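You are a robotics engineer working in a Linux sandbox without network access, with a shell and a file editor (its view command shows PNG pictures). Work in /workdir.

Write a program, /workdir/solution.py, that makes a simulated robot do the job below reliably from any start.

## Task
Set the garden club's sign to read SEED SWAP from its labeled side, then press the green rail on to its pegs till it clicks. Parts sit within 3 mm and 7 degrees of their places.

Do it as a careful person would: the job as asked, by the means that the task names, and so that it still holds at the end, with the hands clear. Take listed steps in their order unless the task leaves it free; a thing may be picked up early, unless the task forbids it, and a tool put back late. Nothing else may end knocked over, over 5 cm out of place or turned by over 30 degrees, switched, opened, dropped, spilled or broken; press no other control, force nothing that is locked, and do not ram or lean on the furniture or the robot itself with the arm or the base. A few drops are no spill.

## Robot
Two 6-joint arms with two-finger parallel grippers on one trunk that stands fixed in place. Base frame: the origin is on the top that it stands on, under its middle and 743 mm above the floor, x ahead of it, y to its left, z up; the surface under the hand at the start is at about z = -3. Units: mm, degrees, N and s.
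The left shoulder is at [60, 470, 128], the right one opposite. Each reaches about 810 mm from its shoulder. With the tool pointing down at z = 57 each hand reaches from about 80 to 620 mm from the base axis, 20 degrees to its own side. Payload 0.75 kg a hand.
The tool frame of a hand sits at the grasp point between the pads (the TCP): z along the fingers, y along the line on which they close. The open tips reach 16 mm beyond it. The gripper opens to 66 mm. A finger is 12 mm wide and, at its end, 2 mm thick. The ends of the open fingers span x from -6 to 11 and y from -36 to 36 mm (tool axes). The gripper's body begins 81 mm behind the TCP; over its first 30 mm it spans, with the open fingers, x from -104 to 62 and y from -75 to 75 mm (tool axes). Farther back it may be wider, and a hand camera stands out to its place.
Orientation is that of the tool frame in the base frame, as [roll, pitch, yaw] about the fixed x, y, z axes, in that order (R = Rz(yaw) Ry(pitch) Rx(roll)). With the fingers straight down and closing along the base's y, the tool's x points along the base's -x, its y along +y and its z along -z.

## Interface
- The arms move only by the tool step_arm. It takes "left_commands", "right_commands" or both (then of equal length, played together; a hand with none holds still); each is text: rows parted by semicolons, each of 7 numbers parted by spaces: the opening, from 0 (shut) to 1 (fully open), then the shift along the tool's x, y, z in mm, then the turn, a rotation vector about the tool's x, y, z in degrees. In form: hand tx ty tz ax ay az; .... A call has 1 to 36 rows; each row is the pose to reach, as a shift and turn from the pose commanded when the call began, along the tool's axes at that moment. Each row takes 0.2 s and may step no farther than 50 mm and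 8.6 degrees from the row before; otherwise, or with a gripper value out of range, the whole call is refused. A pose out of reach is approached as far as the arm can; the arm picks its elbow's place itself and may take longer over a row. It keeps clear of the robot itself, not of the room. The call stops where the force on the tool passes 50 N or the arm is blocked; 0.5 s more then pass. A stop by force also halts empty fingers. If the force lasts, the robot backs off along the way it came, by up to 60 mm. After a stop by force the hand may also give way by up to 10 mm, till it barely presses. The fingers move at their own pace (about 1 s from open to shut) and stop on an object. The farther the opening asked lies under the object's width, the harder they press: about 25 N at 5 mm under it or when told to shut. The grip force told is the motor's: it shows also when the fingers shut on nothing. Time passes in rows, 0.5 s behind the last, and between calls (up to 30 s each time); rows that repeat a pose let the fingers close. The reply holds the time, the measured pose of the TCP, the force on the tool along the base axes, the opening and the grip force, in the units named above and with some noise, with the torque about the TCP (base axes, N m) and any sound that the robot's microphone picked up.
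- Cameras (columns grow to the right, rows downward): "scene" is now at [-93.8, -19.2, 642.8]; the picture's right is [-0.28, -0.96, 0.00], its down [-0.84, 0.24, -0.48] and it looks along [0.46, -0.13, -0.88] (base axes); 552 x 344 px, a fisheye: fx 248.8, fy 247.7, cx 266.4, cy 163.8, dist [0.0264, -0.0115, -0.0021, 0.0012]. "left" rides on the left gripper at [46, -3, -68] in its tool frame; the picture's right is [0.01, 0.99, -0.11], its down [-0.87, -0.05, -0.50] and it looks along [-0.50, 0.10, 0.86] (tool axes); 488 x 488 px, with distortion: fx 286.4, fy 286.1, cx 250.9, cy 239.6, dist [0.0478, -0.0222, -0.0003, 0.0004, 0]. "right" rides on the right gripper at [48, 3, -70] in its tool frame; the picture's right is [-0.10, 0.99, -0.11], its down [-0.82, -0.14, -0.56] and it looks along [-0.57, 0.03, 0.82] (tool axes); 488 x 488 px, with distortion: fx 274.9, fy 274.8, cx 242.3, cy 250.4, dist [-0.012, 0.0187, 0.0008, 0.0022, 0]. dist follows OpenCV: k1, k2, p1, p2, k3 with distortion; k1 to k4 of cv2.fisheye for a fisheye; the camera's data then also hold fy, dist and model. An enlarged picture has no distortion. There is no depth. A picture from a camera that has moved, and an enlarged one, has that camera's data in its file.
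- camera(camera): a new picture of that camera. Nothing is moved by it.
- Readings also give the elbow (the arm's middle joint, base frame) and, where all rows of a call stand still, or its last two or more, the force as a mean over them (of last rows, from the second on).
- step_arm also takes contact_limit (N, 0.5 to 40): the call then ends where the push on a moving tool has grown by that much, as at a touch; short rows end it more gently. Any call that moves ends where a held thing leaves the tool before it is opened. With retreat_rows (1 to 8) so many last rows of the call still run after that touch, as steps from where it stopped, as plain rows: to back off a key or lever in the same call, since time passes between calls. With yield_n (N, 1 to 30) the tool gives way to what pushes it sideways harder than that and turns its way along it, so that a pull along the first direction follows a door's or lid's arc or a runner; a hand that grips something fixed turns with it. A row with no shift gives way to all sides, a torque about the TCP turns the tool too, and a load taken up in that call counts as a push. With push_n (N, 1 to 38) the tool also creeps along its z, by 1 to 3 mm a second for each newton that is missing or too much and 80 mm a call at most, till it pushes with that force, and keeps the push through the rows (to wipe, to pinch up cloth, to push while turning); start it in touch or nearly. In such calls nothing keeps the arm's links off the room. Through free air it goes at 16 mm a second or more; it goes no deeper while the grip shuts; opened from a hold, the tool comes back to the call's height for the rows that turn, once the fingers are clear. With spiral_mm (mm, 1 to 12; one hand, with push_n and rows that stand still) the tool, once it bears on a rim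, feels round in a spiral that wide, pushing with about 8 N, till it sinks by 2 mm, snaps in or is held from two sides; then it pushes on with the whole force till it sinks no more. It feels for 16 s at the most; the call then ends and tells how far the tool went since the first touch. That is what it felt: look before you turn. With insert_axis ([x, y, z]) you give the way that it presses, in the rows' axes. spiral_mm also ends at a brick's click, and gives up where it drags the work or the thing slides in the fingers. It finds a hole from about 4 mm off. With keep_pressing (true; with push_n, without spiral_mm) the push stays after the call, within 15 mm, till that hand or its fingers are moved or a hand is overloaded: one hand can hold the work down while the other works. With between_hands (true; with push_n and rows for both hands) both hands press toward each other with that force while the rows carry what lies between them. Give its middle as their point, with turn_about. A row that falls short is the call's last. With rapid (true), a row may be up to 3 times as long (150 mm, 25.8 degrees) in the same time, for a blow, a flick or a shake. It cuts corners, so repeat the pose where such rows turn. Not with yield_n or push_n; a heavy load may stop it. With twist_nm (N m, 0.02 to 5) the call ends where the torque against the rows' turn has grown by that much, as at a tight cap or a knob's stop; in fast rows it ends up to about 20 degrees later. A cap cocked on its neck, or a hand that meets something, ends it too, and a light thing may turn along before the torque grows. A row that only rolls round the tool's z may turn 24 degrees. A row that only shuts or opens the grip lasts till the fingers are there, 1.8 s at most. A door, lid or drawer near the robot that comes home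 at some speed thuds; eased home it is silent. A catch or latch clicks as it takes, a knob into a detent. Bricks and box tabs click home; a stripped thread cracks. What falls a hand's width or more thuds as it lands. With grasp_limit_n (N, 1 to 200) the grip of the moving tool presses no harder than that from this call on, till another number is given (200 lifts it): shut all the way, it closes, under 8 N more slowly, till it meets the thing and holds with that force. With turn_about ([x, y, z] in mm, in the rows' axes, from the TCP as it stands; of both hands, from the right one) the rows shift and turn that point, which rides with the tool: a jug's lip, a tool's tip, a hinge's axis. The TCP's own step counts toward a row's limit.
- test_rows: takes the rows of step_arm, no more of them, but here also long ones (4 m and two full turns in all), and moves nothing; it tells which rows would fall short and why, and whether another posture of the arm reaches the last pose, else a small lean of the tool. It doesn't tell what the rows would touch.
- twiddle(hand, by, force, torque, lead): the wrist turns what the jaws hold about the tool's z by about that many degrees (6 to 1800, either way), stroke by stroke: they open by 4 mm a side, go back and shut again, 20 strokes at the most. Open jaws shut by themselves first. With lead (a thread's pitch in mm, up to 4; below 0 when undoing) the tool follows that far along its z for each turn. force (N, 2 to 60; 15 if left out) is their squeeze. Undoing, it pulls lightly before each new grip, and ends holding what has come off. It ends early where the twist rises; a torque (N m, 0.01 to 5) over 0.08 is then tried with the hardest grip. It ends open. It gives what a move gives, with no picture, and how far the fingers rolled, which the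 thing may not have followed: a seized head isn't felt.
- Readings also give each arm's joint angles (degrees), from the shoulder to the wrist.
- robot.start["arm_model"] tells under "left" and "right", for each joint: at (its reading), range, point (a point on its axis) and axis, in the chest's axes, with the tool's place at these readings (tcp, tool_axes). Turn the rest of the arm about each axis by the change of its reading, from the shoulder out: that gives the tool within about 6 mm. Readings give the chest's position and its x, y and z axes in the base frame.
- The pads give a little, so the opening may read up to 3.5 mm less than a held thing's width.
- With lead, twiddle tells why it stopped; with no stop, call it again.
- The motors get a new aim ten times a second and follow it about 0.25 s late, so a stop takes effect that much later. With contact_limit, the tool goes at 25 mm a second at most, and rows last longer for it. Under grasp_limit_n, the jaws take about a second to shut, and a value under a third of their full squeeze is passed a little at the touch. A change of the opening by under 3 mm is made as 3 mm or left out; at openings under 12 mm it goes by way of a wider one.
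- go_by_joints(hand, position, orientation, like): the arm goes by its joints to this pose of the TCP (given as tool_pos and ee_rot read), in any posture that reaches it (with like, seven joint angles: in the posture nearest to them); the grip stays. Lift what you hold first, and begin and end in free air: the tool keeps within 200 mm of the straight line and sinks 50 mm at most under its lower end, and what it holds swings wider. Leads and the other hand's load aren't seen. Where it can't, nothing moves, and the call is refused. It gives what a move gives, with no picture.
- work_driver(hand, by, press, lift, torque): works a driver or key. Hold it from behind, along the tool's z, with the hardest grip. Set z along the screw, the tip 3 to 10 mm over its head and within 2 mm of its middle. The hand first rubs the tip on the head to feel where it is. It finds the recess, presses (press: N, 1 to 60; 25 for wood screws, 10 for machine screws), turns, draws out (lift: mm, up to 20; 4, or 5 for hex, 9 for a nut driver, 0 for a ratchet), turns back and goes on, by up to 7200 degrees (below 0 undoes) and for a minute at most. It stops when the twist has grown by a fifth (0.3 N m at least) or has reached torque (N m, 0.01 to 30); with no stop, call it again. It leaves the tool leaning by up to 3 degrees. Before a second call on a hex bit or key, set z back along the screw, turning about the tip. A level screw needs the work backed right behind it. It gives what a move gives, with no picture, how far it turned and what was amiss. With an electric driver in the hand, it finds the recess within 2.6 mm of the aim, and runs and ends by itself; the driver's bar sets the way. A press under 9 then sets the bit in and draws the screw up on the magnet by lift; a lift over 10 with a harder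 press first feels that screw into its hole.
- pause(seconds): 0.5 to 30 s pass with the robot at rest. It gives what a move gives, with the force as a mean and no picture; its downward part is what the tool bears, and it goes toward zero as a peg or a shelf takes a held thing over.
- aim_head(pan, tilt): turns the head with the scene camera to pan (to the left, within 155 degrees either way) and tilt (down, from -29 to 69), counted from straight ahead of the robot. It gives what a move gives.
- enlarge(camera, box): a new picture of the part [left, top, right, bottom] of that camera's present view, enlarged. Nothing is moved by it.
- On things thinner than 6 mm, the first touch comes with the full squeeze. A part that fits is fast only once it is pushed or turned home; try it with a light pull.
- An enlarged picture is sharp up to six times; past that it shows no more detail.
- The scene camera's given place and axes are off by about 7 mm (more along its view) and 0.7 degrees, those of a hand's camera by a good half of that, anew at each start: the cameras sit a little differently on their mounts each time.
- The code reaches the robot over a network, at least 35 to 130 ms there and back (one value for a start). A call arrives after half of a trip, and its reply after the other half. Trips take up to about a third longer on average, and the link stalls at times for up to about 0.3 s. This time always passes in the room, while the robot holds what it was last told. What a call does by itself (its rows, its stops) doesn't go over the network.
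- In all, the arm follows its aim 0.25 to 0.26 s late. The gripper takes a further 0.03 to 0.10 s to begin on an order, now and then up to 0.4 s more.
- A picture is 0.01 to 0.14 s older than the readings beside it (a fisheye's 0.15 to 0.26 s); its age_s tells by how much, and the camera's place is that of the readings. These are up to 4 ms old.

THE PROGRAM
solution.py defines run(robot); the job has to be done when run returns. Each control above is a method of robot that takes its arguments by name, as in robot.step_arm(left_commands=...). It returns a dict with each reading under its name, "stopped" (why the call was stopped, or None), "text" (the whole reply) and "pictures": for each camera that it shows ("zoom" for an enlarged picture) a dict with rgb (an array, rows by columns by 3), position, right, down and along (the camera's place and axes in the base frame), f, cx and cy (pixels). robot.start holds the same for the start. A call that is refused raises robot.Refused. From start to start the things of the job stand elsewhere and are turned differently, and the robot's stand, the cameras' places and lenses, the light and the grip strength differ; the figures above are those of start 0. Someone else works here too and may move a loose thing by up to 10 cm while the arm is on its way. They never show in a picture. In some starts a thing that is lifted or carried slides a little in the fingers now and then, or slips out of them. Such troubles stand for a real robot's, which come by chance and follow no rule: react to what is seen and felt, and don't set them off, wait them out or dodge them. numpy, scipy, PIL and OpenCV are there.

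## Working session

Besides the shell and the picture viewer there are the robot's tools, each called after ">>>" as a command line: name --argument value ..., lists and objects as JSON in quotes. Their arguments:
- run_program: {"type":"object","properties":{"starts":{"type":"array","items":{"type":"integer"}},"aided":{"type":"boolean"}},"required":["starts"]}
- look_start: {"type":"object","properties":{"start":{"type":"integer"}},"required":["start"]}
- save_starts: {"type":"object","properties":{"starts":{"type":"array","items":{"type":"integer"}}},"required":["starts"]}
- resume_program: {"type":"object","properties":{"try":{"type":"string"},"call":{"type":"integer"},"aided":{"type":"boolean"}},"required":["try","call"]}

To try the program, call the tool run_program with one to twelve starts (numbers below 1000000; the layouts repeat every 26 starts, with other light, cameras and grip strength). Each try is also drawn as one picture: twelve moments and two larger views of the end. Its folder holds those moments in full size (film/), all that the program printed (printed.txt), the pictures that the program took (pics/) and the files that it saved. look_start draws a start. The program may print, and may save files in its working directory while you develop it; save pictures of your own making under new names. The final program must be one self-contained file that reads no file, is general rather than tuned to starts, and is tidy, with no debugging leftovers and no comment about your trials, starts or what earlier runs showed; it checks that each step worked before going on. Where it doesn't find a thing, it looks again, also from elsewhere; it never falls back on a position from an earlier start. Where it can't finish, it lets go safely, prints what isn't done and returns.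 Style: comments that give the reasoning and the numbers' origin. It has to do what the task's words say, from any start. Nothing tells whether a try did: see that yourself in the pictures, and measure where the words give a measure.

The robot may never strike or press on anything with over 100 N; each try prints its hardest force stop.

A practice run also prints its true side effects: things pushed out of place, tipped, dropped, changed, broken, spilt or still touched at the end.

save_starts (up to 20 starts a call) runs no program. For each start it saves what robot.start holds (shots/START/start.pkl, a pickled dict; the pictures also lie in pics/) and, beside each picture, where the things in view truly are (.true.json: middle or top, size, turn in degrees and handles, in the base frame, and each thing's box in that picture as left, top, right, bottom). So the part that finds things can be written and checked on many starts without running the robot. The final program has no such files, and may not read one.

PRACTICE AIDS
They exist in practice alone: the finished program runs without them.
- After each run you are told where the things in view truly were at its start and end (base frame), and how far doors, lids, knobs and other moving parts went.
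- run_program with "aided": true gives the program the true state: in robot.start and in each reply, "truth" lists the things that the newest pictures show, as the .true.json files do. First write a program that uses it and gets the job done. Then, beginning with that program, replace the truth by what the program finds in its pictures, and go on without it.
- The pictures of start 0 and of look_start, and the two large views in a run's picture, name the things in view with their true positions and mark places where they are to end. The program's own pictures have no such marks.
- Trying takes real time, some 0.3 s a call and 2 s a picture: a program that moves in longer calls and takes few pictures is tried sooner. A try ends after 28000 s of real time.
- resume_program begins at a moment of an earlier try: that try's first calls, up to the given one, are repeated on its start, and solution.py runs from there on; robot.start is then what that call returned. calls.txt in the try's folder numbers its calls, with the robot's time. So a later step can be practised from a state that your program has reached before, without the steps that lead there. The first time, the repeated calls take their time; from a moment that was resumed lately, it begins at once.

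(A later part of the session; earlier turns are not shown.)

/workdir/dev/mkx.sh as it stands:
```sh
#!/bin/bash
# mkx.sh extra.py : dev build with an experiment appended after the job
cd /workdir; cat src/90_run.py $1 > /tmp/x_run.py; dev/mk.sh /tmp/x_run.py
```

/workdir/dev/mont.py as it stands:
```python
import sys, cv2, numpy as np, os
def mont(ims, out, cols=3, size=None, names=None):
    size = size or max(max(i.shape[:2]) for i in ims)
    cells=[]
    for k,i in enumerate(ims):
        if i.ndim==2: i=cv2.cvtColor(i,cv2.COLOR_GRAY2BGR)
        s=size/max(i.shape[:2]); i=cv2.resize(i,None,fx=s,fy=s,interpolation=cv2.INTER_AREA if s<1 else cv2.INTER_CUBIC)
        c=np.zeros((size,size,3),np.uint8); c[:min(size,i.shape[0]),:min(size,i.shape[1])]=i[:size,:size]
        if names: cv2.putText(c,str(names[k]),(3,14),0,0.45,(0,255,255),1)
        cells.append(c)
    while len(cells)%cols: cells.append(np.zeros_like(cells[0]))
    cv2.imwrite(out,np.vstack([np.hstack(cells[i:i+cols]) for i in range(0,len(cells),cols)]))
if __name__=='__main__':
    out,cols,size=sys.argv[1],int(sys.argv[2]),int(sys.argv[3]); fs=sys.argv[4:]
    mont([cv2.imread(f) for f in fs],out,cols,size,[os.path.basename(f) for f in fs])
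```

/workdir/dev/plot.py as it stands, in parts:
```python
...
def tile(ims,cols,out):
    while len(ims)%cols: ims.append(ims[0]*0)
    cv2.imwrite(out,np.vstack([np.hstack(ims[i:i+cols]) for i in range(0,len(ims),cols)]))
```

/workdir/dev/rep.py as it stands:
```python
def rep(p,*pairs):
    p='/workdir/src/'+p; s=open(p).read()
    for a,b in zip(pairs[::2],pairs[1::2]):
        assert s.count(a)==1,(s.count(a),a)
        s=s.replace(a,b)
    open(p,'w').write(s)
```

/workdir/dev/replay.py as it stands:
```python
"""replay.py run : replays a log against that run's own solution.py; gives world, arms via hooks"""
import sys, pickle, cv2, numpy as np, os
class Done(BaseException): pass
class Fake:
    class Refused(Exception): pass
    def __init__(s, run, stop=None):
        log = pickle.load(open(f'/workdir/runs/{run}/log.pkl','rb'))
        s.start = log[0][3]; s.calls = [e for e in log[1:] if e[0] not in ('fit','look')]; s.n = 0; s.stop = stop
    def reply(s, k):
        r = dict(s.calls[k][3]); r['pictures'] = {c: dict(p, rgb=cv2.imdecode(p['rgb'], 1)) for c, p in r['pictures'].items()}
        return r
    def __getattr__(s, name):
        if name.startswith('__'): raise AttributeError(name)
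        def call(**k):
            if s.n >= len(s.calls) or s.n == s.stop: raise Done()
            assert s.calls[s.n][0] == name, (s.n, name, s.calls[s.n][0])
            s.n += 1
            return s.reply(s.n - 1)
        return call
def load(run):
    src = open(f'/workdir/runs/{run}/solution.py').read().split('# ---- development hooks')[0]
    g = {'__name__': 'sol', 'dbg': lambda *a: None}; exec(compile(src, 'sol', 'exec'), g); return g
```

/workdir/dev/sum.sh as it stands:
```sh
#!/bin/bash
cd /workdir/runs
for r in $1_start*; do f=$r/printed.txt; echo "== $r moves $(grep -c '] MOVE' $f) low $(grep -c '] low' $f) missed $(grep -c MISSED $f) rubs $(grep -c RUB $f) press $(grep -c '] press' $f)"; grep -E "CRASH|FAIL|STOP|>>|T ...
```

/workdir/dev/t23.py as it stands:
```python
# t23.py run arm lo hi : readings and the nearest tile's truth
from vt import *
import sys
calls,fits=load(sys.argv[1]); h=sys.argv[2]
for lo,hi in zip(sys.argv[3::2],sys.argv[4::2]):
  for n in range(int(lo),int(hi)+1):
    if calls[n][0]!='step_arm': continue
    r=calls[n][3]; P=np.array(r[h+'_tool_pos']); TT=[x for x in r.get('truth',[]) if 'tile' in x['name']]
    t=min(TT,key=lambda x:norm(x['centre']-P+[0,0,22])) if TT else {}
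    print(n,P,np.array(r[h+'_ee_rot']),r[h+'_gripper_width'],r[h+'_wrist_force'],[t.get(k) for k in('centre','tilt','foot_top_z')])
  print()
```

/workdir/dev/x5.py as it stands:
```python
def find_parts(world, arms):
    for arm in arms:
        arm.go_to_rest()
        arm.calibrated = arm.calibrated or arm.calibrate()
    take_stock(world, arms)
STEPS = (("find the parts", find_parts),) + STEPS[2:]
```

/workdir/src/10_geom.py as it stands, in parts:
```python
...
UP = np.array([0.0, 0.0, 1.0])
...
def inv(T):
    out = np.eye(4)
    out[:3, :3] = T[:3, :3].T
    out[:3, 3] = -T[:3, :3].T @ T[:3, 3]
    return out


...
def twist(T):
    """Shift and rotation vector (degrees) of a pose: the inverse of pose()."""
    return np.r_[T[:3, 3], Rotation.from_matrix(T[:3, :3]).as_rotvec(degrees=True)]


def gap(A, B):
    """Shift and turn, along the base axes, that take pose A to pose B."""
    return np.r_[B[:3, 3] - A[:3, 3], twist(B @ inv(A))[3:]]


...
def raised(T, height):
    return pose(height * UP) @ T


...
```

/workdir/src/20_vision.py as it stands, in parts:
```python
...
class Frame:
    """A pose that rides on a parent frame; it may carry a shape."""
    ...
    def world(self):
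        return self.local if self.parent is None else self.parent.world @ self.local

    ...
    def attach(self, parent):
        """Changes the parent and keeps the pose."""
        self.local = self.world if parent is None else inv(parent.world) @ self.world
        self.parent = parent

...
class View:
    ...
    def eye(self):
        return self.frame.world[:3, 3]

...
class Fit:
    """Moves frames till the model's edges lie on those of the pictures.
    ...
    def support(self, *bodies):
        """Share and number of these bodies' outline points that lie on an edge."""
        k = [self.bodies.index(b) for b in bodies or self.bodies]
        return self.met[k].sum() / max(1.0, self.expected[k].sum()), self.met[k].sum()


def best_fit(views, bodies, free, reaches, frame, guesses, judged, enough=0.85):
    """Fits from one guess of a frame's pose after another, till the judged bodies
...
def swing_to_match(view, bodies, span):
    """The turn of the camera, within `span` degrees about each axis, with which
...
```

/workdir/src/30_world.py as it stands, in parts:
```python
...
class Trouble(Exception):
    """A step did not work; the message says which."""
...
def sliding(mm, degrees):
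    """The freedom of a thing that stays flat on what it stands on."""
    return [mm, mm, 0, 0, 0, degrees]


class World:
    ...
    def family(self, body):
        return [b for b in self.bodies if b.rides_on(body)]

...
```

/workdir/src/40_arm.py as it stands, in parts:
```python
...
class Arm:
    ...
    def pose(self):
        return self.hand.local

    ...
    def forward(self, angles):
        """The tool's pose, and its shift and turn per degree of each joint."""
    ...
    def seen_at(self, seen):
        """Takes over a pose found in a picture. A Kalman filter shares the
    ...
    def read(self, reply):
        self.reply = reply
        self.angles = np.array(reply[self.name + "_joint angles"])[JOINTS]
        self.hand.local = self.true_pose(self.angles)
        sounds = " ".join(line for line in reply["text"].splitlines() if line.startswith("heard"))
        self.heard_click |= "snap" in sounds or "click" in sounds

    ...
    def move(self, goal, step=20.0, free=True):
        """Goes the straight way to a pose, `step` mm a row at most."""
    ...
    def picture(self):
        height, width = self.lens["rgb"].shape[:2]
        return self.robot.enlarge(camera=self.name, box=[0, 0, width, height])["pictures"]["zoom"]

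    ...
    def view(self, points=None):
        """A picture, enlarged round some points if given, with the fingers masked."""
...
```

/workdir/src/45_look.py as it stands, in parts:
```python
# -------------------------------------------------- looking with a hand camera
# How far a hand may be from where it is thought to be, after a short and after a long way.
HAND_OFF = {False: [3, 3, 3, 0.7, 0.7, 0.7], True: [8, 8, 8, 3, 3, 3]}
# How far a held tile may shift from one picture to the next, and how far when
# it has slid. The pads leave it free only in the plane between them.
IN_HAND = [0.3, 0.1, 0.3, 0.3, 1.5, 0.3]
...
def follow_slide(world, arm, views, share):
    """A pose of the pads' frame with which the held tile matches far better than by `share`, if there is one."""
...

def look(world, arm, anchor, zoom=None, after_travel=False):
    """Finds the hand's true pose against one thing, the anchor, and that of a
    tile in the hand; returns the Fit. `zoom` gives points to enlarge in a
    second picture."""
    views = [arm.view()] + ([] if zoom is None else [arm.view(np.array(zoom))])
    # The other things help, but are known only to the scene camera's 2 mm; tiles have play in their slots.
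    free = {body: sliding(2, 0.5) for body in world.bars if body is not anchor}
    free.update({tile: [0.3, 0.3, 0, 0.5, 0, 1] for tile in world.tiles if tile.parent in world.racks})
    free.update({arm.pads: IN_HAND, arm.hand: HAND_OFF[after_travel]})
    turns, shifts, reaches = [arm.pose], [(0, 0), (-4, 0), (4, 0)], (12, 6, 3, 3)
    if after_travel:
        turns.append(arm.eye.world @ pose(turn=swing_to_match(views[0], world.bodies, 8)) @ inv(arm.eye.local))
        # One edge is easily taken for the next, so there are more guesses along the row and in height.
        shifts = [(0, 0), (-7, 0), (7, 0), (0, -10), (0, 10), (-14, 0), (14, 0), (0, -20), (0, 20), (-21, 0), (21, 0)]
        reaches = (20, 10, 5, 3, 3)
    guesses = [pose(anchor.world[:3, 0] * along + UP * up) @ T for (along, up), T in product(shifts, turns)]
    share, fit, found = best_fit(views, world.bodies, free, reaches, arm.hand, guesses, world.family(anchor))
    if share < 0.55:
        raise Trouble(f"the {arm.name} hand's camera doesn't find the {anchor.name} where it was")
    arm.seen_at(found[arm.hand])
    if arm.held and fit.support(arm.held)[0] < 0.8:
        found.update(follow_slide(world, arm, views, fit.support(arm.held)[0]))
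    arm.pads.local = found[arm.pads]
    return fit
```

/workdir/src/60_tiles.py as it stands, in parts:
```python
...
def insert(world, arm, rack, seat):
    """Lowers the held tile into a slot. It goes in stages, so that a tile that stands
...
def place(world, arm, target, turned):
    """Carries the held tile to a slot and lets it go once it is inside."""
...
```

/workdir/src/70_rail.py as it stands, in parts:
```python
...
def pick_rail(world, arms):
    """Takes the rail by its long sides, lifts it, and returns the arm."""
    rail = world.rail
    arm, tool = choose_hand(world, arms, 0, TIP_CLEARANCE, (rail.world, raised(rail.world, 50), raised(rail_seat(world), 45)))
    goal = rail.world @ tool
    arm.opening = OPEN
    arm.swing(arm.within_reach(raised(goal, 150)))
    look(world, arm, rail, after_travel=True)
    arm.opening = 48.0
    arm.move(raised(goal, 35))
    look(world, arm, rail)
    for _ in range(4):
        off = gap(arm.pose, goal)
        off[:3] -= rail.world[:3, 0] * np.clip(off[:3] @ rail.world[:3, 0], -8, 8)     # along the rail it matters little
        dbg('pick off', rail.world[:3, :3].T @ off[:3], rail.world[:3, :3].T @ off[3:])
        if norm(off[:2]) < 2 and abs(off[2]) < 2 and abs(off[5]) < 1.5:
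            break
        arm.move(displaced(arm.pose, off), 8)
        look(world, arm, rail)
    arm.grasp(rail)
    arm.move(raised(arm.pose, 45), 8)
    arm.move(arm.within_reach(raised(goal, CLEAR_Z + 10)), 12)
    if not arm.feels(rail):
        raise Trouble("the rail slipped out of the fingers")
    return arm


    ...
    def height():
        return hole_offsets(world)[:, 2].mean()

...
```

View /tmp/m.png

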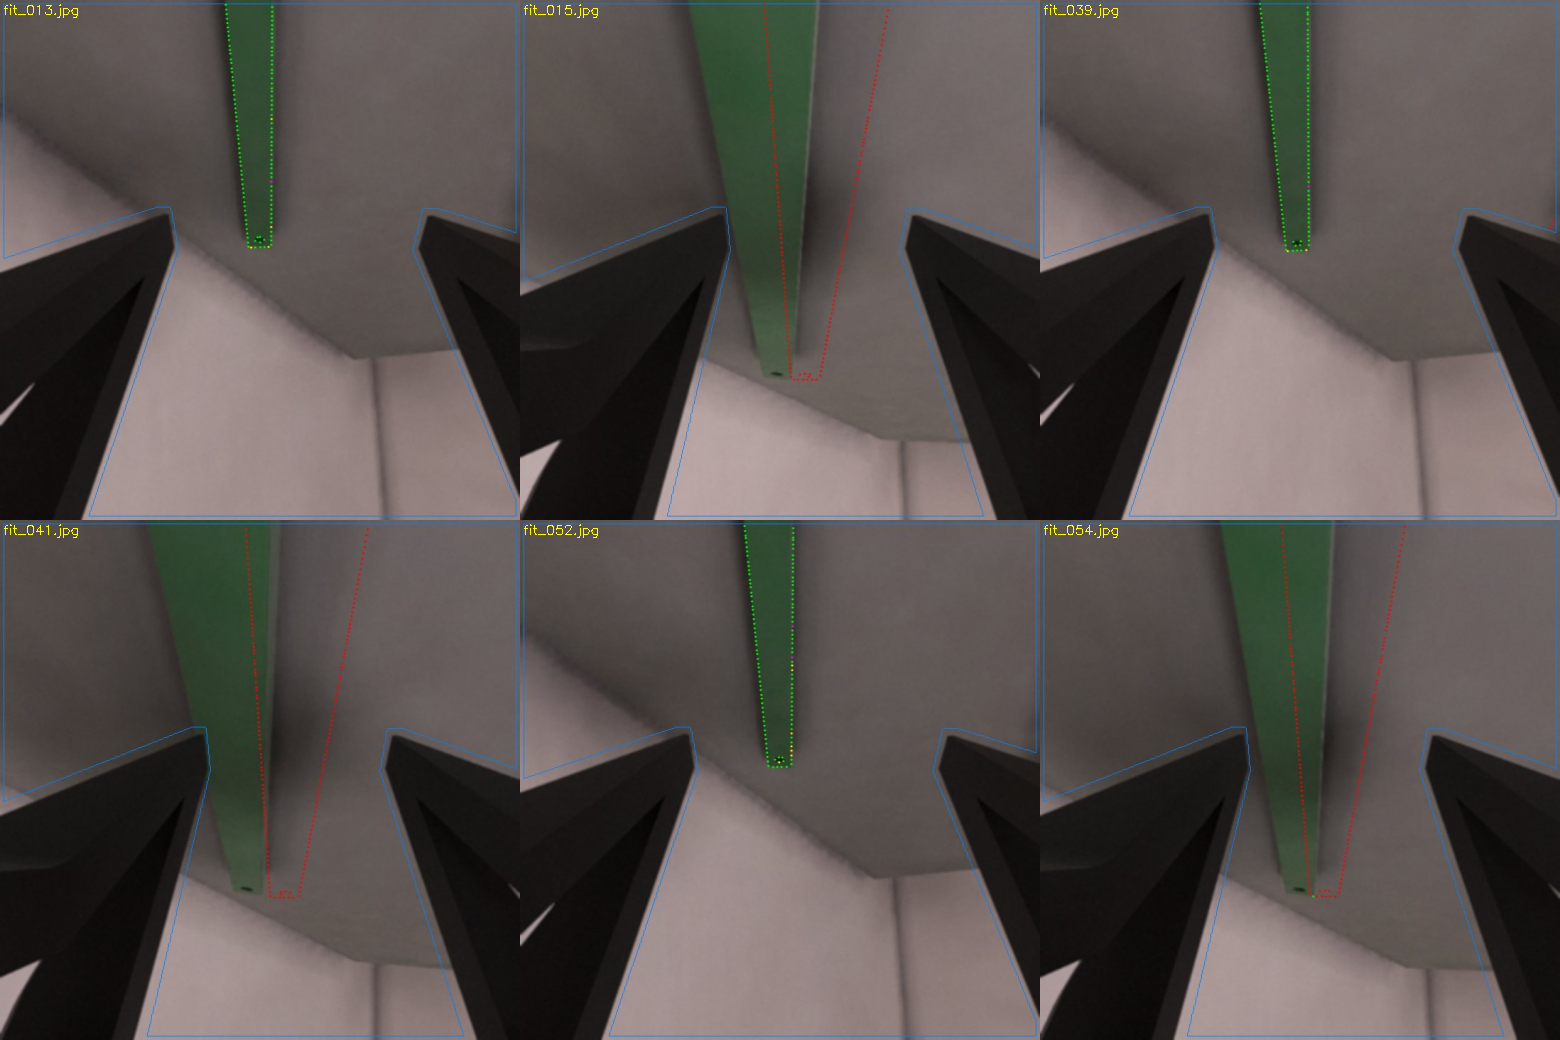

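```bash
cd /workdir && cat > dev/t26.py <<'EOF'
import sys; sys.path.insert(0,'dev')
from replay import *
np.set_printoptions(precision=2, suppress=True, linewidth=200)
run='019_start58'
g = load(run); rb = Fake(run); globals().update({k:g[k] for k in 'twist inv gap pose'.split()})
lk = g['look']
def look(world, arm, anchor, *a, **k):
    raw = arm.forward(arm.angles)[0]; before = arm.pose
    k['after_travel']=True
    fit = lk(world, arm, anchor, *a, **k)
    D = inv(anchor.world); f = lambda T: np.r_[(D@T)[:3,3], D[:3,:3]@gap(raw,T)[3:]]
    print(rb.n, 'angles', arm.angles, '\n raw', f(raw), '\n before', f(before), '\n seen', f(arm.pose), fit.support(anchor), '\n bend', arm.bend, arm.offset, 'calibrated', arm.calibrated, twist(arm.eye.local), twist(inv(arm.forward(arm.model_angles)[0]) @ g['camera_pose'](arm.lens)))
    if rb.n>=15: raise Done()
    return fit
g['look'] = look
try: g['run'](rb)
except Done: pass
EOF
python3 dev/t26.py
```

```text
13 angles [47.9 40.8 41.9  3.1 73.3 -7.6] 
 raw [ 13.63  -1.35 175.24   0.     0.     0.  ] 
 before [ 13.63  -1.35 175.24   0.     0.     0.  ] 
 seen [ 17.11 -12.29 185.38  -2.81   1.24   0.85] (np.float64(0.9953703703703705), np.float64(19.90740740740745)) 
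 bend [ 0.22 -0.93 -0.    2.83  0.13 -0.17] [-1.26 -3.47 -0.51  0.19  0.11  0.07] calibrated True [ 50.38  -4.27 -66.13 -25.82 -27.06  86.94] [ 52.23   0.05 -68.15 -26.61 -26.46  86.71]
15 angles [47.9 47.3 54.4  0.2 55.4 -7.8] 
 raw [ 2.47  9.87 45.98  0.    0.    0.  ] 
 before [ 3.83  0.45 55.84 -2.79  1.22 -0.09] 
 seen [  5.32  -8.88  56.66 -11.57   2.02   1.77] (np.float64(0.7917120551924471), np.float64(13.459104938271562)) 
 bend [ 2.63 -0.48 -0.9   1.14  1.08  3.16] [  6.94 -13.38   1.03   6.62   6.63   2.26] calibrated True [ 50.38  -4.27 -66.13 -25.82 -27.06  86.94] [ 52.23   0.05 -68.15 -26.61 -26.46  86.71]
```

```bash
cd /workdir && python3 - <<'EOF'
import sys; sys.path.insert(0,'dev')
from rep import rep
rep('45_look.py',
'''def look(world, arm, anchor, zoom=None, after_travel=False):''','''def look(world, arm, anchor, zoom=None, after_travel=False, earlier=None):''',
'''    second picture."""
''','''    second picture, `earlier` a view from where the hand was before."""
''',
'''    turns, shifts, reaches = ''','''    if earlier:      # the readings tell the way from there to about a millimetre
        earlier.frame.attach(arm.hand)
        views.append(earlier)
        free[earlier.frame] = [1, 1, 1, 0.3, 0.3, 0.3]
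    turns, shifts, reaches = ''',
'''    guesses = [pose(anchor.world[:3, 0] * along + UP * up) @ T for (along, up), T in product(shifts, turns)]
''','''    doubtful = anchor.world[:3, 1 if anchor is world.rail else 0]      # the plain rail can only be missed sideways
    guesses = [pose(doubtful * shift + UP * up) @ T for (shift, up), T in product(shifts, turns)]
''')
rep('70_rail.py',
'''    look(world, arm, rail, after_travel=True)
    arm.opening = 48.0
    arm.move(raised(goal, 35))
    look(world, arm, rail)
''','''    # One picture of a thin bar can't tell a shift from a roll about it; two from different heights can.
    from_above = look(world, arm, rail, after_travel=True).views[0]
    from_above.frame = Frame(arm.eye.world)
    arm.opening = 48.0
    arm.move(raised(goal, 35))
    look(world, arm, rail, after_travel=True, earlier=from_above)
''')
EOF
cat src/45_look.py | sed -n 25,70p; dev/mkx.sh dev/x5.py
```

```text
def look(world, arm, anchor, zoom=None, after_travel=False, earlier=None):
    """Finds the hand's true pose against one thing, the anchor, and that of a
    tile in the hand; returns the Fit. `zoom` gives points to enlarge in a
    second picture, `earlier` a view from where the hand was before."""
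    views = [arm.view()] + ([] if zoom is None else [arm.view(np.array(zoom))])
    # The other things help, but are known only to the scene camera's 2 mm; tiles have play in their slots.
    free = {body: sliding(2, 0.5) for body in world.bars if body is not anchor}
    free.update({tile: [0.3, 0.3, 0, 0.5, 0, 1] for tile in world.tiles if tile.parent in world.racks})
    free.update({arm.pads: IN_HAND, arm.hand: HAND_OFF[after_travel]})
    if earlier:      # the readings tell the way from there to about a millimetre
        earlier.frame.attach(arm.hand)
        views.append(earlier)
        free[earlier.frame] = [1, 1, 1, 0.3, 0.3, 0.3]
    turns, shifts, reaches = [arm.pose], [(0, 0), (-4, 0), (4, 0)], (12, 6, 3, 3)
    if after_travel:
        turns.append(arm.eye.world @ pose(turn=swing_to_match(views[0], world.bodies, 8)) @ inv(arm.eye.local))
        # One edge is easily taken for the next, so there are more guesses along the row and in height.
        shifts = [(0, 0), (-7, 0), (7, 0), (0, -10), (0, 10), (-14, 0), (14, 0), (0, -20), (0, 20), (-21, 0), (21, 0)]
        reaches = (20, 10, 5, 3, 3)
    doubtful = anchor.world[:3, 1 if anchor is world.rail else 0]      # the plain rail can only be missed sideways
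    guesses = [pose(doubtful * shift + UP * up) @ T for (shift, up), T in product(shifts, turns)]
    share, fit, found = best_fit(views, world.bodies, free, reaches, arm.hand, guesses, world.family(anchor))
    if share < 0.55:
        raise Trouble(f"the {arm.name} hand's camera doesn't find the {anchor.name} where it was")
    arm.seen_at(found[arm.hand])
    if arm.held and fit.support(arm.held)[0] < 0.8:
        found.update(follow_slide(world, arm, views, fit.support(arm.held)[0]))
    arm.pads.local = found[arm.pads]
    return fit
```

>>> run_program --starts '[58,56,57,59]' --aided true

```text
start 58: the program ran to its end; ended at 108 s after 90 calls; force stops 0; side effects: none; picture: runs/020_start58/film.png
truly, at the start (base frame, mm): sign stand middle [174.0, 27.0, 43.0], turned -84.0 degrees; letter p tile middle [343.0, -36.0, 36.0], turned -105.0 degrees; letter e tile middle [350.0, 290.0, 36.0], turned 76.0 degrees; letter s tile middle [283.0, -268.0, 36.0], turned -105.0 degrees; letter w tile middle [313.0, -152.0, 36.0], turned -105.0 degrees; letter d tile middle [298.0, -210.0, 36.0], turned 76.0 degrees; letter s tile middle [306.0, 115.0, 36.0], turned -104.0 degrees; letter a tile middle [321.0, 173.0, 36.0], turned 76.0 degrees; letter e tile middle [364.0, 348.0, 36.0], turned 76.0 degrees; top rail middle [495.0, 0.0, 3.0], turned -125.0 degrees; letter r tile middle [328.0, -94.0, 36.0], turned -104.0 degrees; letter holder middle [313.0, -152.0, 4.0], turned -104.0 degrees; letter b tile middle [335.0, 231.0, 36.0], turned -104.0 degrees; letter holder middle [335.0, 231.0, 4.0], turned -104.0 degrees
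truly, at the end (base frame, mm): sign stand middle [175.0, 26.0, 43.0], turned -85.0 degrees; letter p tile middle [343.0, -36.0, 36.0], turned -105.0 degrees; letter e tile middle [350.0, 290.0, 36.0], turned 76.0 degrees; letter s tile middle [283.0, -268.0, 36.0], turned -105.0 degrees; letter w tile middle [313.0, -152.0, 36.0], turned -105.0 degrees; letter d tile middle [298.0, -210.0, 36.0], turned 76.0 degrees; letter s tile middle [306.0, 115.0, 36.0], turned -104.0 degrees; letter a tile middle [321.0, 173.0, 36.0], turned 76.0 degrees; letter e tile middle [364.0, 348.0, 36.0], turned 76.0 degrees; top rail middle [175.0, 26.0, 90.0], turned -85.0 degrees; letter b tile middle [335.0, 231.0, 36.0], turned -104.0 degrees; letter holder middle [335.0, 231.0, 4.0], turned -104.0 degrees; letter holder middle [313.0, -152.0, 4.0], turned -104.0 degrees
                                                                                                                                                                                                                                                                                                                                                                                                                                                                                                                                                                                                                                                                                                                                                                                                                                                                                                                                                                                                                                                                                                                                                                                                                                                                                                                                                                                                                                                                                                                                                                                     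                                                                                                                                                                                                                                                                                                                                                                                                                                                                                                                                                                                                                                                                                                                                                                                                                                                                                                                                                                                                             .

start 56: the program ran to its end; ended at 102 s after 84 calls; force stops 0; side effects: none; picture: runs/020_start56/film.png
truly, at the start (base frame, mm): sign stand middle [160.0, 29.0, 42.0], turned -89.0 degrees; letter p tile middle [284.0, 152.0, 36.0], turned 98.0 degrees; letter e tile middle [319.0, -232.0, 36.0], turned 77.0 degrees; letter s tile middle [261.0, 312.0, 36.0], turned -82.0 degrees; letter w tile middle [276.0, 205.0, 36.0], turned -82.0 degrees; letter d tile middle [254.0, 365.0, 36.0], turned -81.0 degrees; letter s tile middle [330.0, -180.0, 36.0], turned 76.0 degrees; letter a tile middle [352.0, -74.0, 36.0], turned -102.0 degrees; letter e tile middle [308.0, -285.0, 36.0], turned 78.0 degrees; top rail middle [481.0, 225.0, 6.0], turned 79.0 degrees; letter r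 tile middle [341.0, -127.0, 36.0], turned -102.0 degrees; letter b tile middle [269.0, 259.0, 36.0], turned -82.0 degrees; letter holder middle [330.0, -180.0, 7.0], turned -102.0 degrees; letter holder middle [269.0, 259.0, 7.0], turned -82.0 degrees
truly, at the end (base frame, mm): sign stand middle [160.0, 27.0, 42.0], turned -89.0 degrees; letter p tile middle [284.0, 152.0, 36.0], turned 98.0 degrees; letter e tile middle [319.0, -232.0, 36.0], turned 77.0 degrees; letter s tile middle [261.0, 312.0, 36.0], turned -82.0 degrees; letter w tile middle [276.0, 205.0, 36.0], turned -82.0 degrees; letter d tile middle [254.0, 365.0, 36.0], turned -81.0 degrees; letter s tile middle [330.0, -180.0, 36.0], turned 76.0 degrees; letter a tile middle [352.0, -74.0, 36.0], turned -102.0 degrees; letter e tile middle [308.0, -285.0, 36.0], turned 78.0 degrees; top rail middle [160.0, 27.0, 84.0], turned 91.0 degrees; letter b tile middle [269.0, 259.0, 36.0], turned -82.0 degrees; letter holder middle [269.0, 259.0, 7.0], turned -82.0 degrees; letter holder middle [330.0, -180.0, 7.0], turned -102.0 degrees; letter r tile middle [341.0, -127.0, 36.0], turned -102.0 degrees
                                                                                                                                                                                                                                                                                                                                                                                                                                                                                                                                                                                                                                                                                                                                                                                                                                                                                                                                                                                                                                                                                                                                                                                                                                                           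                                                                                                                                                                                                                                                                                                                                                                                                                                                                                                                                                                                                                                                                                                                                                                                                                                                                                                                                                                                                                                                                                                                                                                                                                                                                                                                                       .

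start 57: the program ran to its end; ended at 81 s after 80 calls; force stops 0; side effects: none; picture: runs/020_start57/film.png
truly, at the start (base frame, mm): sign stand middle [157.0, -11.0, 40.0], turned 91.0 degrees; letter p tile middle [257.0, 76.0, 33.0], turned -87.0 degrees; letter e tile middle [245.0, 316.0, 33.0], turned 93.0 degrees; letter s tile middle [329.0, -324.0, 33.0], turned -87.0 degrees; letter w tile middle [254.0, 136.0, 33.0], turned -85.0 degrees; letter d tile middle [323.0, -204.0, 33.0], turned 93.0 degrees; letter s tile middle [317.0, -84.0, 33.0], turned 93.0 degrees; letter a tile middle [248.0, 256.0, 33.0], turned -88.0 degrees; letter e tile middle [326.0, -264.0, 33.0], turned -87.0 degrees; top rail middle [409.0, 7.0, 0.0], turned 93.0 degrees; letter r tile middle [320.0, -144.0, 33.0], turned -87.0 degrees; letter b tile middle [251.0, 196.0, 33.0], turned -87.0 degrees; letter holder middle [251.0, 196.0, 1.0], turned -87.0 degrees; letter holder middle [323.0, -204.0, 1.0], turned -87.0 degrees
truly, at the end (base frame, mm): sign stand middle [157.0, -12.0, 40.0], turned 91.0 degrees; letter p tile middle [257.0, 76.0, 33.0], turned -87.0 degrees; letter e tile middle [245.0, 316.0, 33.0], turned 93.0 degrees; letter s tile middle [329.0, -324.0, 33.0], turned -87.0 degrees; letter w tile middle [254.0, 136.0, 33.0], turned -85.0 degrees; letter d tile middle [323.0, -204.0, 33.0], turned 93.0 degrees; letter s tile middle [317.0, -84.0, 33.0], turned 93.0 degrees; letter a tile middle [248.0, 256.0, 33.0], turned -88.0 degrees; letter e tile middle [326.0, -264.0, 33.0], turned -87.0 degrees; top rail middle [157.0, -12.0, 87.0], turned 91.0 degrees; letter b tile middle [251.0, 196.0, 33.0], turned -87.0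 degrees; letter holder middle [323.0, -204.0, 1.0], turned -87.0 degrees; letter holder middle [251.0, 196.0, 1.0], turned -87.0 degrees; letter r tile middle [320.0, -144.0, 33.0], turned -87.0 degrees
                                                                                                                                                                                                                                                                                                                                                                                                                                                                                                                                                                                                                                                                                                                                                                                                                                                                                                                                                                                                                                                                                                                                                                                                                                                                                                                                                                                                                                                                                                                                                                                                                                                                                                                                                                                                                                                                                                                                                                                                                                                                                                                                                                                                                                                                                    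                                                                                                                                                                                                                                                                                                              .

start 59: the program ran to its end; ended at 85 s after 78 calls; force stops 0; side effects: none; picture: runs/020_start59/film.png
truly, at the start (base frame, mm): sign stand middle [142.0, -88.0, 40.0], turned 91.0 degrees; letter p tile middle [293.0, -194.0, 34.0], turned -95.0 degrees; letter e tile middle [305.0, -86.0, 34.0], turned -95.0 degrees; letter s tile middle [294.0, 69.0, 34.0], turned 94.0 degrees; letter w tile middle [287.0, -248.0, 34.0], turned -95.0 degrees; letter d tile middle [289.0, 232.0, 34.0], turned 92.0 degrees; letter s tile middle [280.0, -301.0, 34.0], turned -99.0 degrees; letter a tile middle [292.0, 123.0, 34.0], turned 90.0 degrees; letter e tile middle [288.0, 286.0, 34.0], turned -90.0 degrees; top rail middle [389.0, -147.0, 3.0], turned -97.0 degrees; letter r tile middle [299.0, -140.0, 34.0], turned -97.0 degrees; letter b tile middle [291.0, 178.0, 34.0], turned -88.0 degrees; letter holder middle [293.0, -194.0, 4.0], turned -97.0 degrees; letter holder middle [291.0, 178.0, 4.0], turned -88.0 degrees
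truly, at the end (base frame, mm): sign stand middle [142.0, -88.0, 40.0], turned 91.0 degrees; letter p tile middle [293.0, -194.0, 34.0], turned -95.0 degrees; letter e tile middle [305.0, -86.0, 34.0], turned -95.0 degrees; letter s tile middle [294.0, 69.0, 34.0], turned 94.0 degrees; letter w tile middle [287.0, -248.0, 34.0], turned -95.0 degrees; letter d tile middle [289.0, 232.0, 34.0], turned 92.0 degrees; letter s tile middle [280.0, -301.0, 34.0], turned -99.0 degrees; letter a tile middle [292.0, 123.0, 34.0], turned 90.0 degrees; letter e tile middle [288.0, 286.0, 34.0], turned -90.0 degrees; top rail middle [142.0, -88.0, 82.0], turned -89.0 degrees; letter holder middle [293.0, -194.0, 4.0], turned -97.0 degrees; letter b tile middle [291.0, 178.0, 34.0], turned -88.0 degrees; letter holder middle [291.0, 178.0, 4.0], turned -88.0 degrees; letter r tile middle [299.0, -140.0, 34.0], turned -97.0 degrees
                                                                                                                                                                                                                                                                                                                                                                                                                                                                                                                                                                                                                                                                                                                                                                                                                                                                                                                                                                                                                                                                                                                                                                                                                                                                                                                                                                                                                                                                                                                         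                                                                                                                                                                                                                                                                                                                                                                                                                                                                                                                                                                                                                                                                                                                                                                                                                                                                                                                                                                                                                                                                         .
```

```bash
cd /workdir && for r in runs/020_start*; do echo == $r; grep -v warmth $r/printed.txt | sed -n '1,/jump/p' | cut -c1-130; done; dev/sum.sh 020 | grep -v -E "stops so far|The sign|snap|SLID"
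```

```text
== runs/020_start56
[11] rail grip left 0 -1 0
[13] look l [-2.7 -6 3.2 0.9 0.2 1.9] 1.00 17 x1
[15] look l [0.3 -0.1 -1.2 -0 0.2 -0] 1.00 39 x1
[15] pick off [-0 -0.03 -33.77] [0.25 0.08 0.18]
[17] look l [-0.1 1 -0 -0.2 0.1 -0.1] 1.00 20 x1
[17] pick off [0 -0.63 0.08] [-0.02 0.27 -0.14]
[25] rail [[2.0, 2.5, 45.2], [2.0, 0.2, 45.9]] z 45.5 1.00 99 1.00 155 [-1.7 3.8 -5.1]
[25] jump [3.1 -4.9 1.6 0 -0.1 0]
== runs/020_start57
[11] rail grip right 0 1 12
[13] look r [-3.2 4.1 9.6 3.5 1.9 1.1] 0.94 21 x2
[15] look r [-1.8 -2.4 4.7 -0.3 -0.3 -0.1] 0.97 41 x1
[15] pick off [-0 3.47 -36.41] [0.04 0.73 0.1]
[17] look r [0.1 -0.7 -1.1 0.3 -0.1 0.2] 0.85 16 x1
[17] pick off [-0 1.44 0.43] [-0.13 -0.14 -0.14]
[25] rail [[-2.3, 6.0, 44.3], [-2.3, 6.9, 44.6]] z 44.5 0.98 99 0.89 120 [1.4 7.6 -1.3]
[25] jump [5 0.8 -0.5 -0.1 0.3 0.1]
== runs/020_start58
[11] rail grip right 0 1 24
[13] look r [-8.4 -0.4 11.5 3.7 2.8 0.9] 1.00 19 x2
[15] LOOK FAILED the right hand's camera doesn't find the rail where it was [0.5, 0.2, 0.5, 0.12, 0.48, 0.19, 0.49, 0.2, 0.5, 0.21
Trying to put the rail on: the right hand's camera doesn't find the rail where it was
[24] rail grip right 0 1 24
[26] look r [-12 1.2 11.1 2.9 1.4 0.9] 1.00 19 x1
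[28] look r [-11.5 1.5 -0.3 4.4 5.1 1.9] 0.89 40 x6
[28] pick off [-0 10.4 -35.35] [6.74 -0.67 -1.72]
[30] look r [-6.5 4 1.3 -0.3 0.2 0.5] 0.88 14 x2
[30] pick off [-0 8.73 -9.54] [-0.13 -0.05 -0.84]
[32] look r [1.4 1 -1.4 -0.5 0.3 -0.3] 0.73 12 x3
[32] pick off [-0 7.27 -7.13] [0.16 -0.24 -0.59]
[34] look r [0.4 1.1 -0.7 0.1 -0.1 0] 0.78 13 x3
[34] pick off [0 5.92 -6.93] [0.01 -0.95 -0.46]
[36] look r [1.6 0.3 -0.6 -0.1 0 0] 0.76 13 x3
[44] rail [[-12.0, 15.3, 17.3], [-14.1, 9.4, 59.5]] z 38.4 0.83 83 0.98 140 [2.5 13.4 -0.1]
[44] jump [4.9 16.7 -2.7 -4.1 -10.1 -0.3]
== runs/020_start59
[11] rail grip right 0 1 0
[13] look r [6.6 -6 5.9 -1 1.6 2.1] 1.00 18 x1
[15] look r [-0.8 -0.4 -1.3 0 -0 -0.1] 1.00 40 x1
[15] pick off [-0 -0.64 -34.38] [-0.26 -0.17 0.09]
[17] look r [-0.2 -2.5 0.5 -0 -0.1 0.1] 1.00 20 x1
[17] pick off [-0 0.39 -0.79] [-0.12 0.01 0.05]
[25] rail [[4.3, -0.7, 45.4], [4.3, -0.3, 44.7]] z 45.1 0.96 97 1.00 138 [1 4.6 -2.3]
[25] jump [-1.3 -1.9 0.2 -0.4 -0.1 -0]
== 020_start56 moves 0 low 0 missed 0 rubs 2 press 13
== 020_start57 moves 0 low 0 missed 0 rubs 1 press 12
== 020_start58 moves 0 low 0 missed 0 rubs 1 press 7
[15] LOOK FAILED the right hand's camera doesn't find the rail where it was [0.5, 0.2, 0.5, 0.12, 0.48, 0.19, 0.49, 0.2, 0.5, 0.21, 0.45, 0.02, 0.45, 0.37, 0.5, 0.21, 0.4
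Trying to put the rail on: the right hand's camera doesn't find the rail where it was
== 020_start59 moves 0 low 0 missed 0 rubs 2 press 10
```

```bash
cd /workdir && python3 dev/mont.py /tmp/m.png 3 520 runs/020_start58/fit_{026,028,030,032,036,044}.jpg; python3 dev/t23.py 020_start58 right 24 42 2>&1 | cut -c1-200
```

```text
25 [467.6  -2.6 171. ] [-180.    24.  -124.9] 66.0 [-2.1, -2.2, -1.5] [[343.0, -36.0, 36.0], 0, [2.0, 70.0]]
27 [483.8   0.8  42.4] [-177.1   22.4 -124. ] 47.9 [-4.9, -5.7, -1.3] [[343.0, -36.0, 36.0], 0, [2.0, 70.0]]
29 [491.4  -3.1  16. ] [-169.7   21.8 -122.4] 47.9 [-9.8, -11.7, 0.7] [[343.0, -36.0, 36.0], 0, [2.0, 70.0]]
31 [493.8  -2.5  14.5] [-169.9   22.5 -122.5] 47.9 [-2.5, 0.1, 7.4] [[343.0, -36.0, 36.0], 0, [2.0, 70.0]]
33 [496.7  -1.1  14.5] [-169.6   23.  -122.4] 47.9 [3.3, 6.3, 6.3] [[343.0, -36.0, 36.0], 0, [2.0, 70.0]]
35 [498.9  -0.1  14.8] [-169.5   22.8 -122.3] 47.9 [-3.1, 0.4, 6.8] [[343.0, -36.0, 36.0], 0, [2.0, 70.0]]
37 [503.1  -4.   12.4] [-169.6   22.8 -123.2] 22.8 [1.5, 3.5, 5.4] [[343.0, -36.0, 36.0], 0, [2.0, 70.0]]
38 [506.4 -11.2  40.8] [-170.    21.4 -124.5] 22.8 [1.5, 2.9, -3.6] [[343.0, -36.0, 36.0], 0, [2.0, 70.0]]
39 [501.5 -11.5 124.2] [-169.9   21.  -124.1] 22.8 [-1.7, -0.6, -4.4] [[343.0, -36.0, 36.0], 0, [2.0, 70.0]]
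40 [187.1  39.9 137.3] [-172.7   17.2  -83.7] 22.8 [2.5, 13.4, -0.1] [[306.0, 115.0, 36.0], 0, [2.0, 70.0]]
```

View /tmp/m.png

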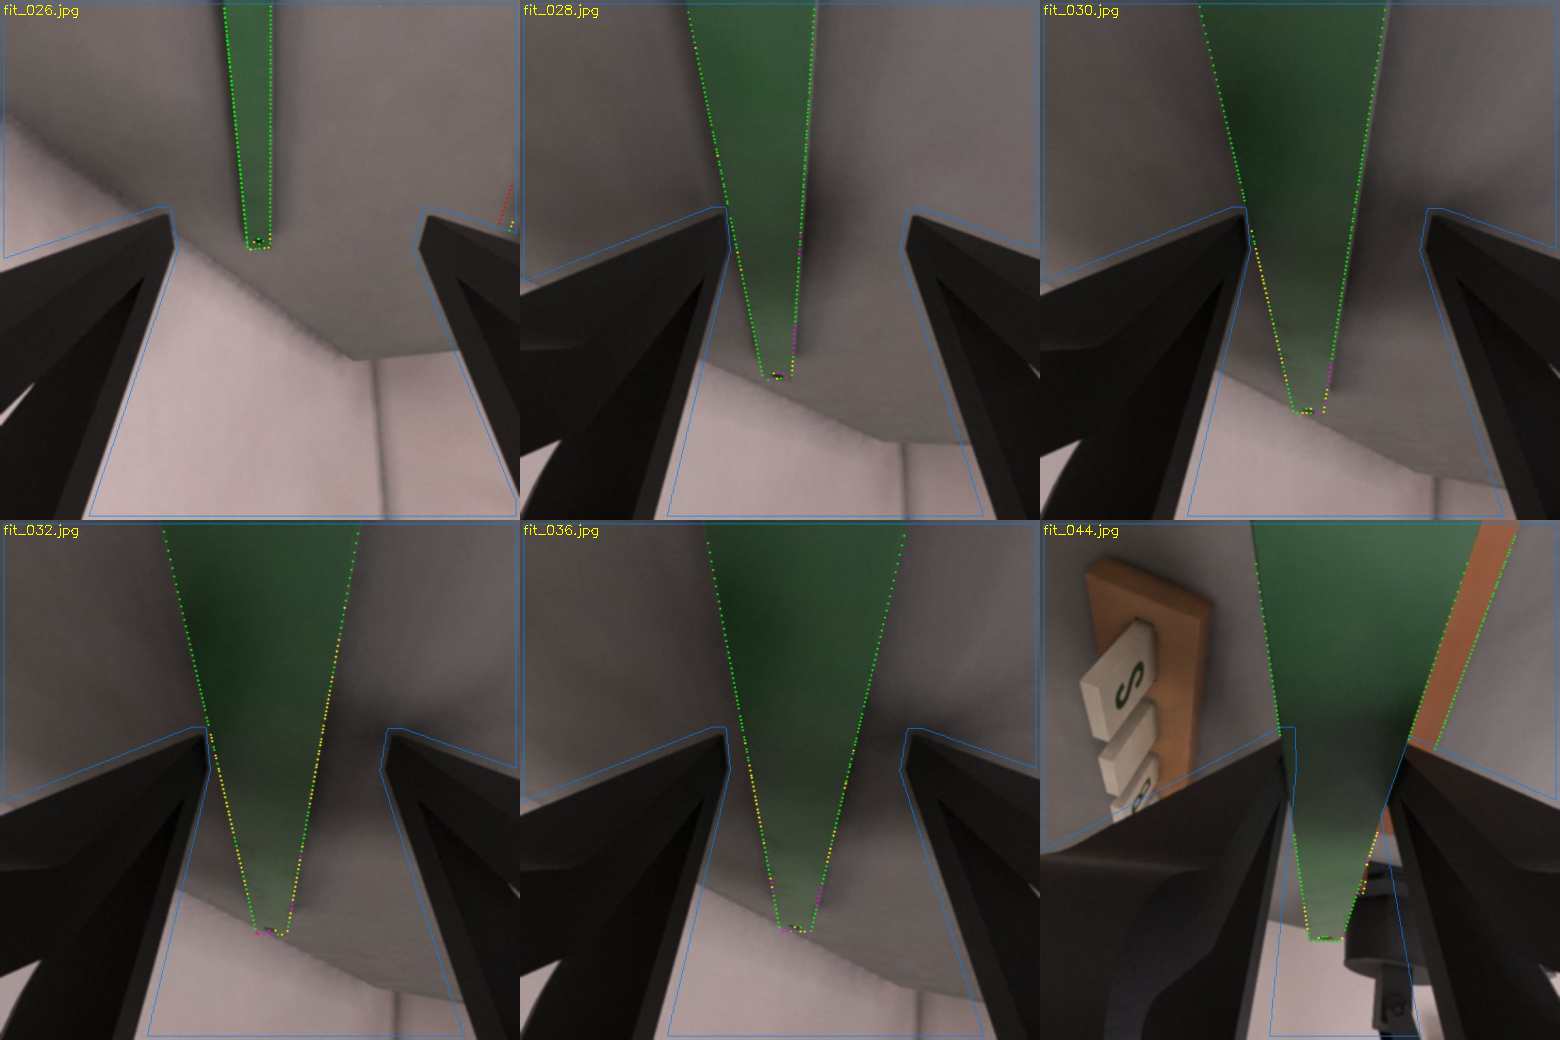

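```bash
cd /workdir && python3 - <<'EOF'
import sys; sys.path.insert(0,'dev')
from rep import rep
s=open('src/45_look.py').read()
s=s[:s.index('def look(')]+'''def hand_guesses(world, arm, anchor, view, after_travel):
    """Where the hand may be, the likeliest first, and how far it may be off each guess."""
    along, across = anchor.world[:3, :2].T
    if anchor is world.rail:
        # A thin bar doesn't show a roll about it, so what is amiss sideways is put down to the hand's place.
        guesses = [pose(across * y) @ arm.pose for y in sorted(range(-35, 36, 5), key=abs)]
        return (guesses, [8, 12, 8, 0.7, 2, 2]) if after_travel else (guesses[:3], AFTER_STEP)
    if not after_travel:
        return [pose(along * x) @ arm.pose for x in (0, -4, 4)], AFTER_STEP
    # One edge is easily taken for the next, so there are guesses along the row and in height.
    shifts = [(0, 0), (-7, 0), (7, 0), (0, -10), (0, 10), (-14, 0), (14, 0), (0, -20), (0, 20), (-21, 0), (21, 0)]
    swung = arm.eye.world @ pose(turn=swing_to_match(view, world.bodies, 8)) @ inv(arm.eye.local)
    return [pose(along * x + UP * z) @ T for (x, z), T in product(shifts, (arm.pose, swung))], AFTER_TRAVEL


def look(world, arm, anchor, zoom=None, after_travel=False):
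    """Finds the hand's true pose against one thing, the anchor, and that of a tile
    in the hand; returns the Fit. `zoom` gives points to enlarge in a second picture."""
    views = [arm.view()] + ([] if zoom is None else [arm.view(np.array(zoom))])
    guesses, spread = hand_guesses(world, arm, anchor, views[0], after_travel)
    # The other things help, but are known only to the scene camera's 2 mm; tiles have play in their slots.
    free = {body: sliding(2, 0.5) for body in world.bars if body is not anchor}
    free.update({tile: [0.3, 0.3, 0, 0.5, 0, 1] for tile in world.tiles if tile.parent in world.racks})
    free.update({arm.pads: IN_HAND, arm.hand: spread})
    reaches = (20, 10, 5, 3, 3) if after_travel else (12, 6, 3, 3)
    share, fit, found = best_fit(views, world.bodies, free, reaches, arm.hand, guesses, world.family(anchor))
    if share < 0.55:
        raise Trouble(f"the {arm.name} hand's camera doesn't find the {anchor.name} where it was")
    arm.seen_at(found[arm.hand])
    if arm.held and fit.support(arm.held)[0] < 0.8:
        found.update(follow_slide(world, arm, views, fit.support(arm.held)[0]))
    arm.pads.local = found[arm.pads]
    return fit


'''
s=s.replace('''# How far a hand may be from where it is thought to be, after a short and after a long way.
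HAND_OFF = {False: [3, 3, 3, 0.7, 0.7, 0.7], True: [8, 8, 8, 3, 3, 3]}
''','''# How far a hand may be from where it is thought to be, in mm and degrees, after a short and after a long way.
AFTER_STEP = [3, 3, 3, 0.7, 0.7, 0.7]
AFTER_TRAVEL = [8, 8, 8, 3, 3, 3]
''')
open('src/45_look.py','w').write(s)
rep('70_rail.py','HAND_OFF[after_travel]','AFTER_TRAVEL if after_travel else AFTER_STEP',
'''    # One picture of a thin bar can't tell a shift from a roll about it; two from different heights can.
    from_above = look(world, arm, rail, after_travel=True).views[0]
    from_above.frame = Frame(arm.eye.world)
''','''    look(world, arm, rail, after_travel=True)
''', ', earlier=from_above','')
EOF
dev/mkx.sh dev/x5.py
```

```text
(no output)
```

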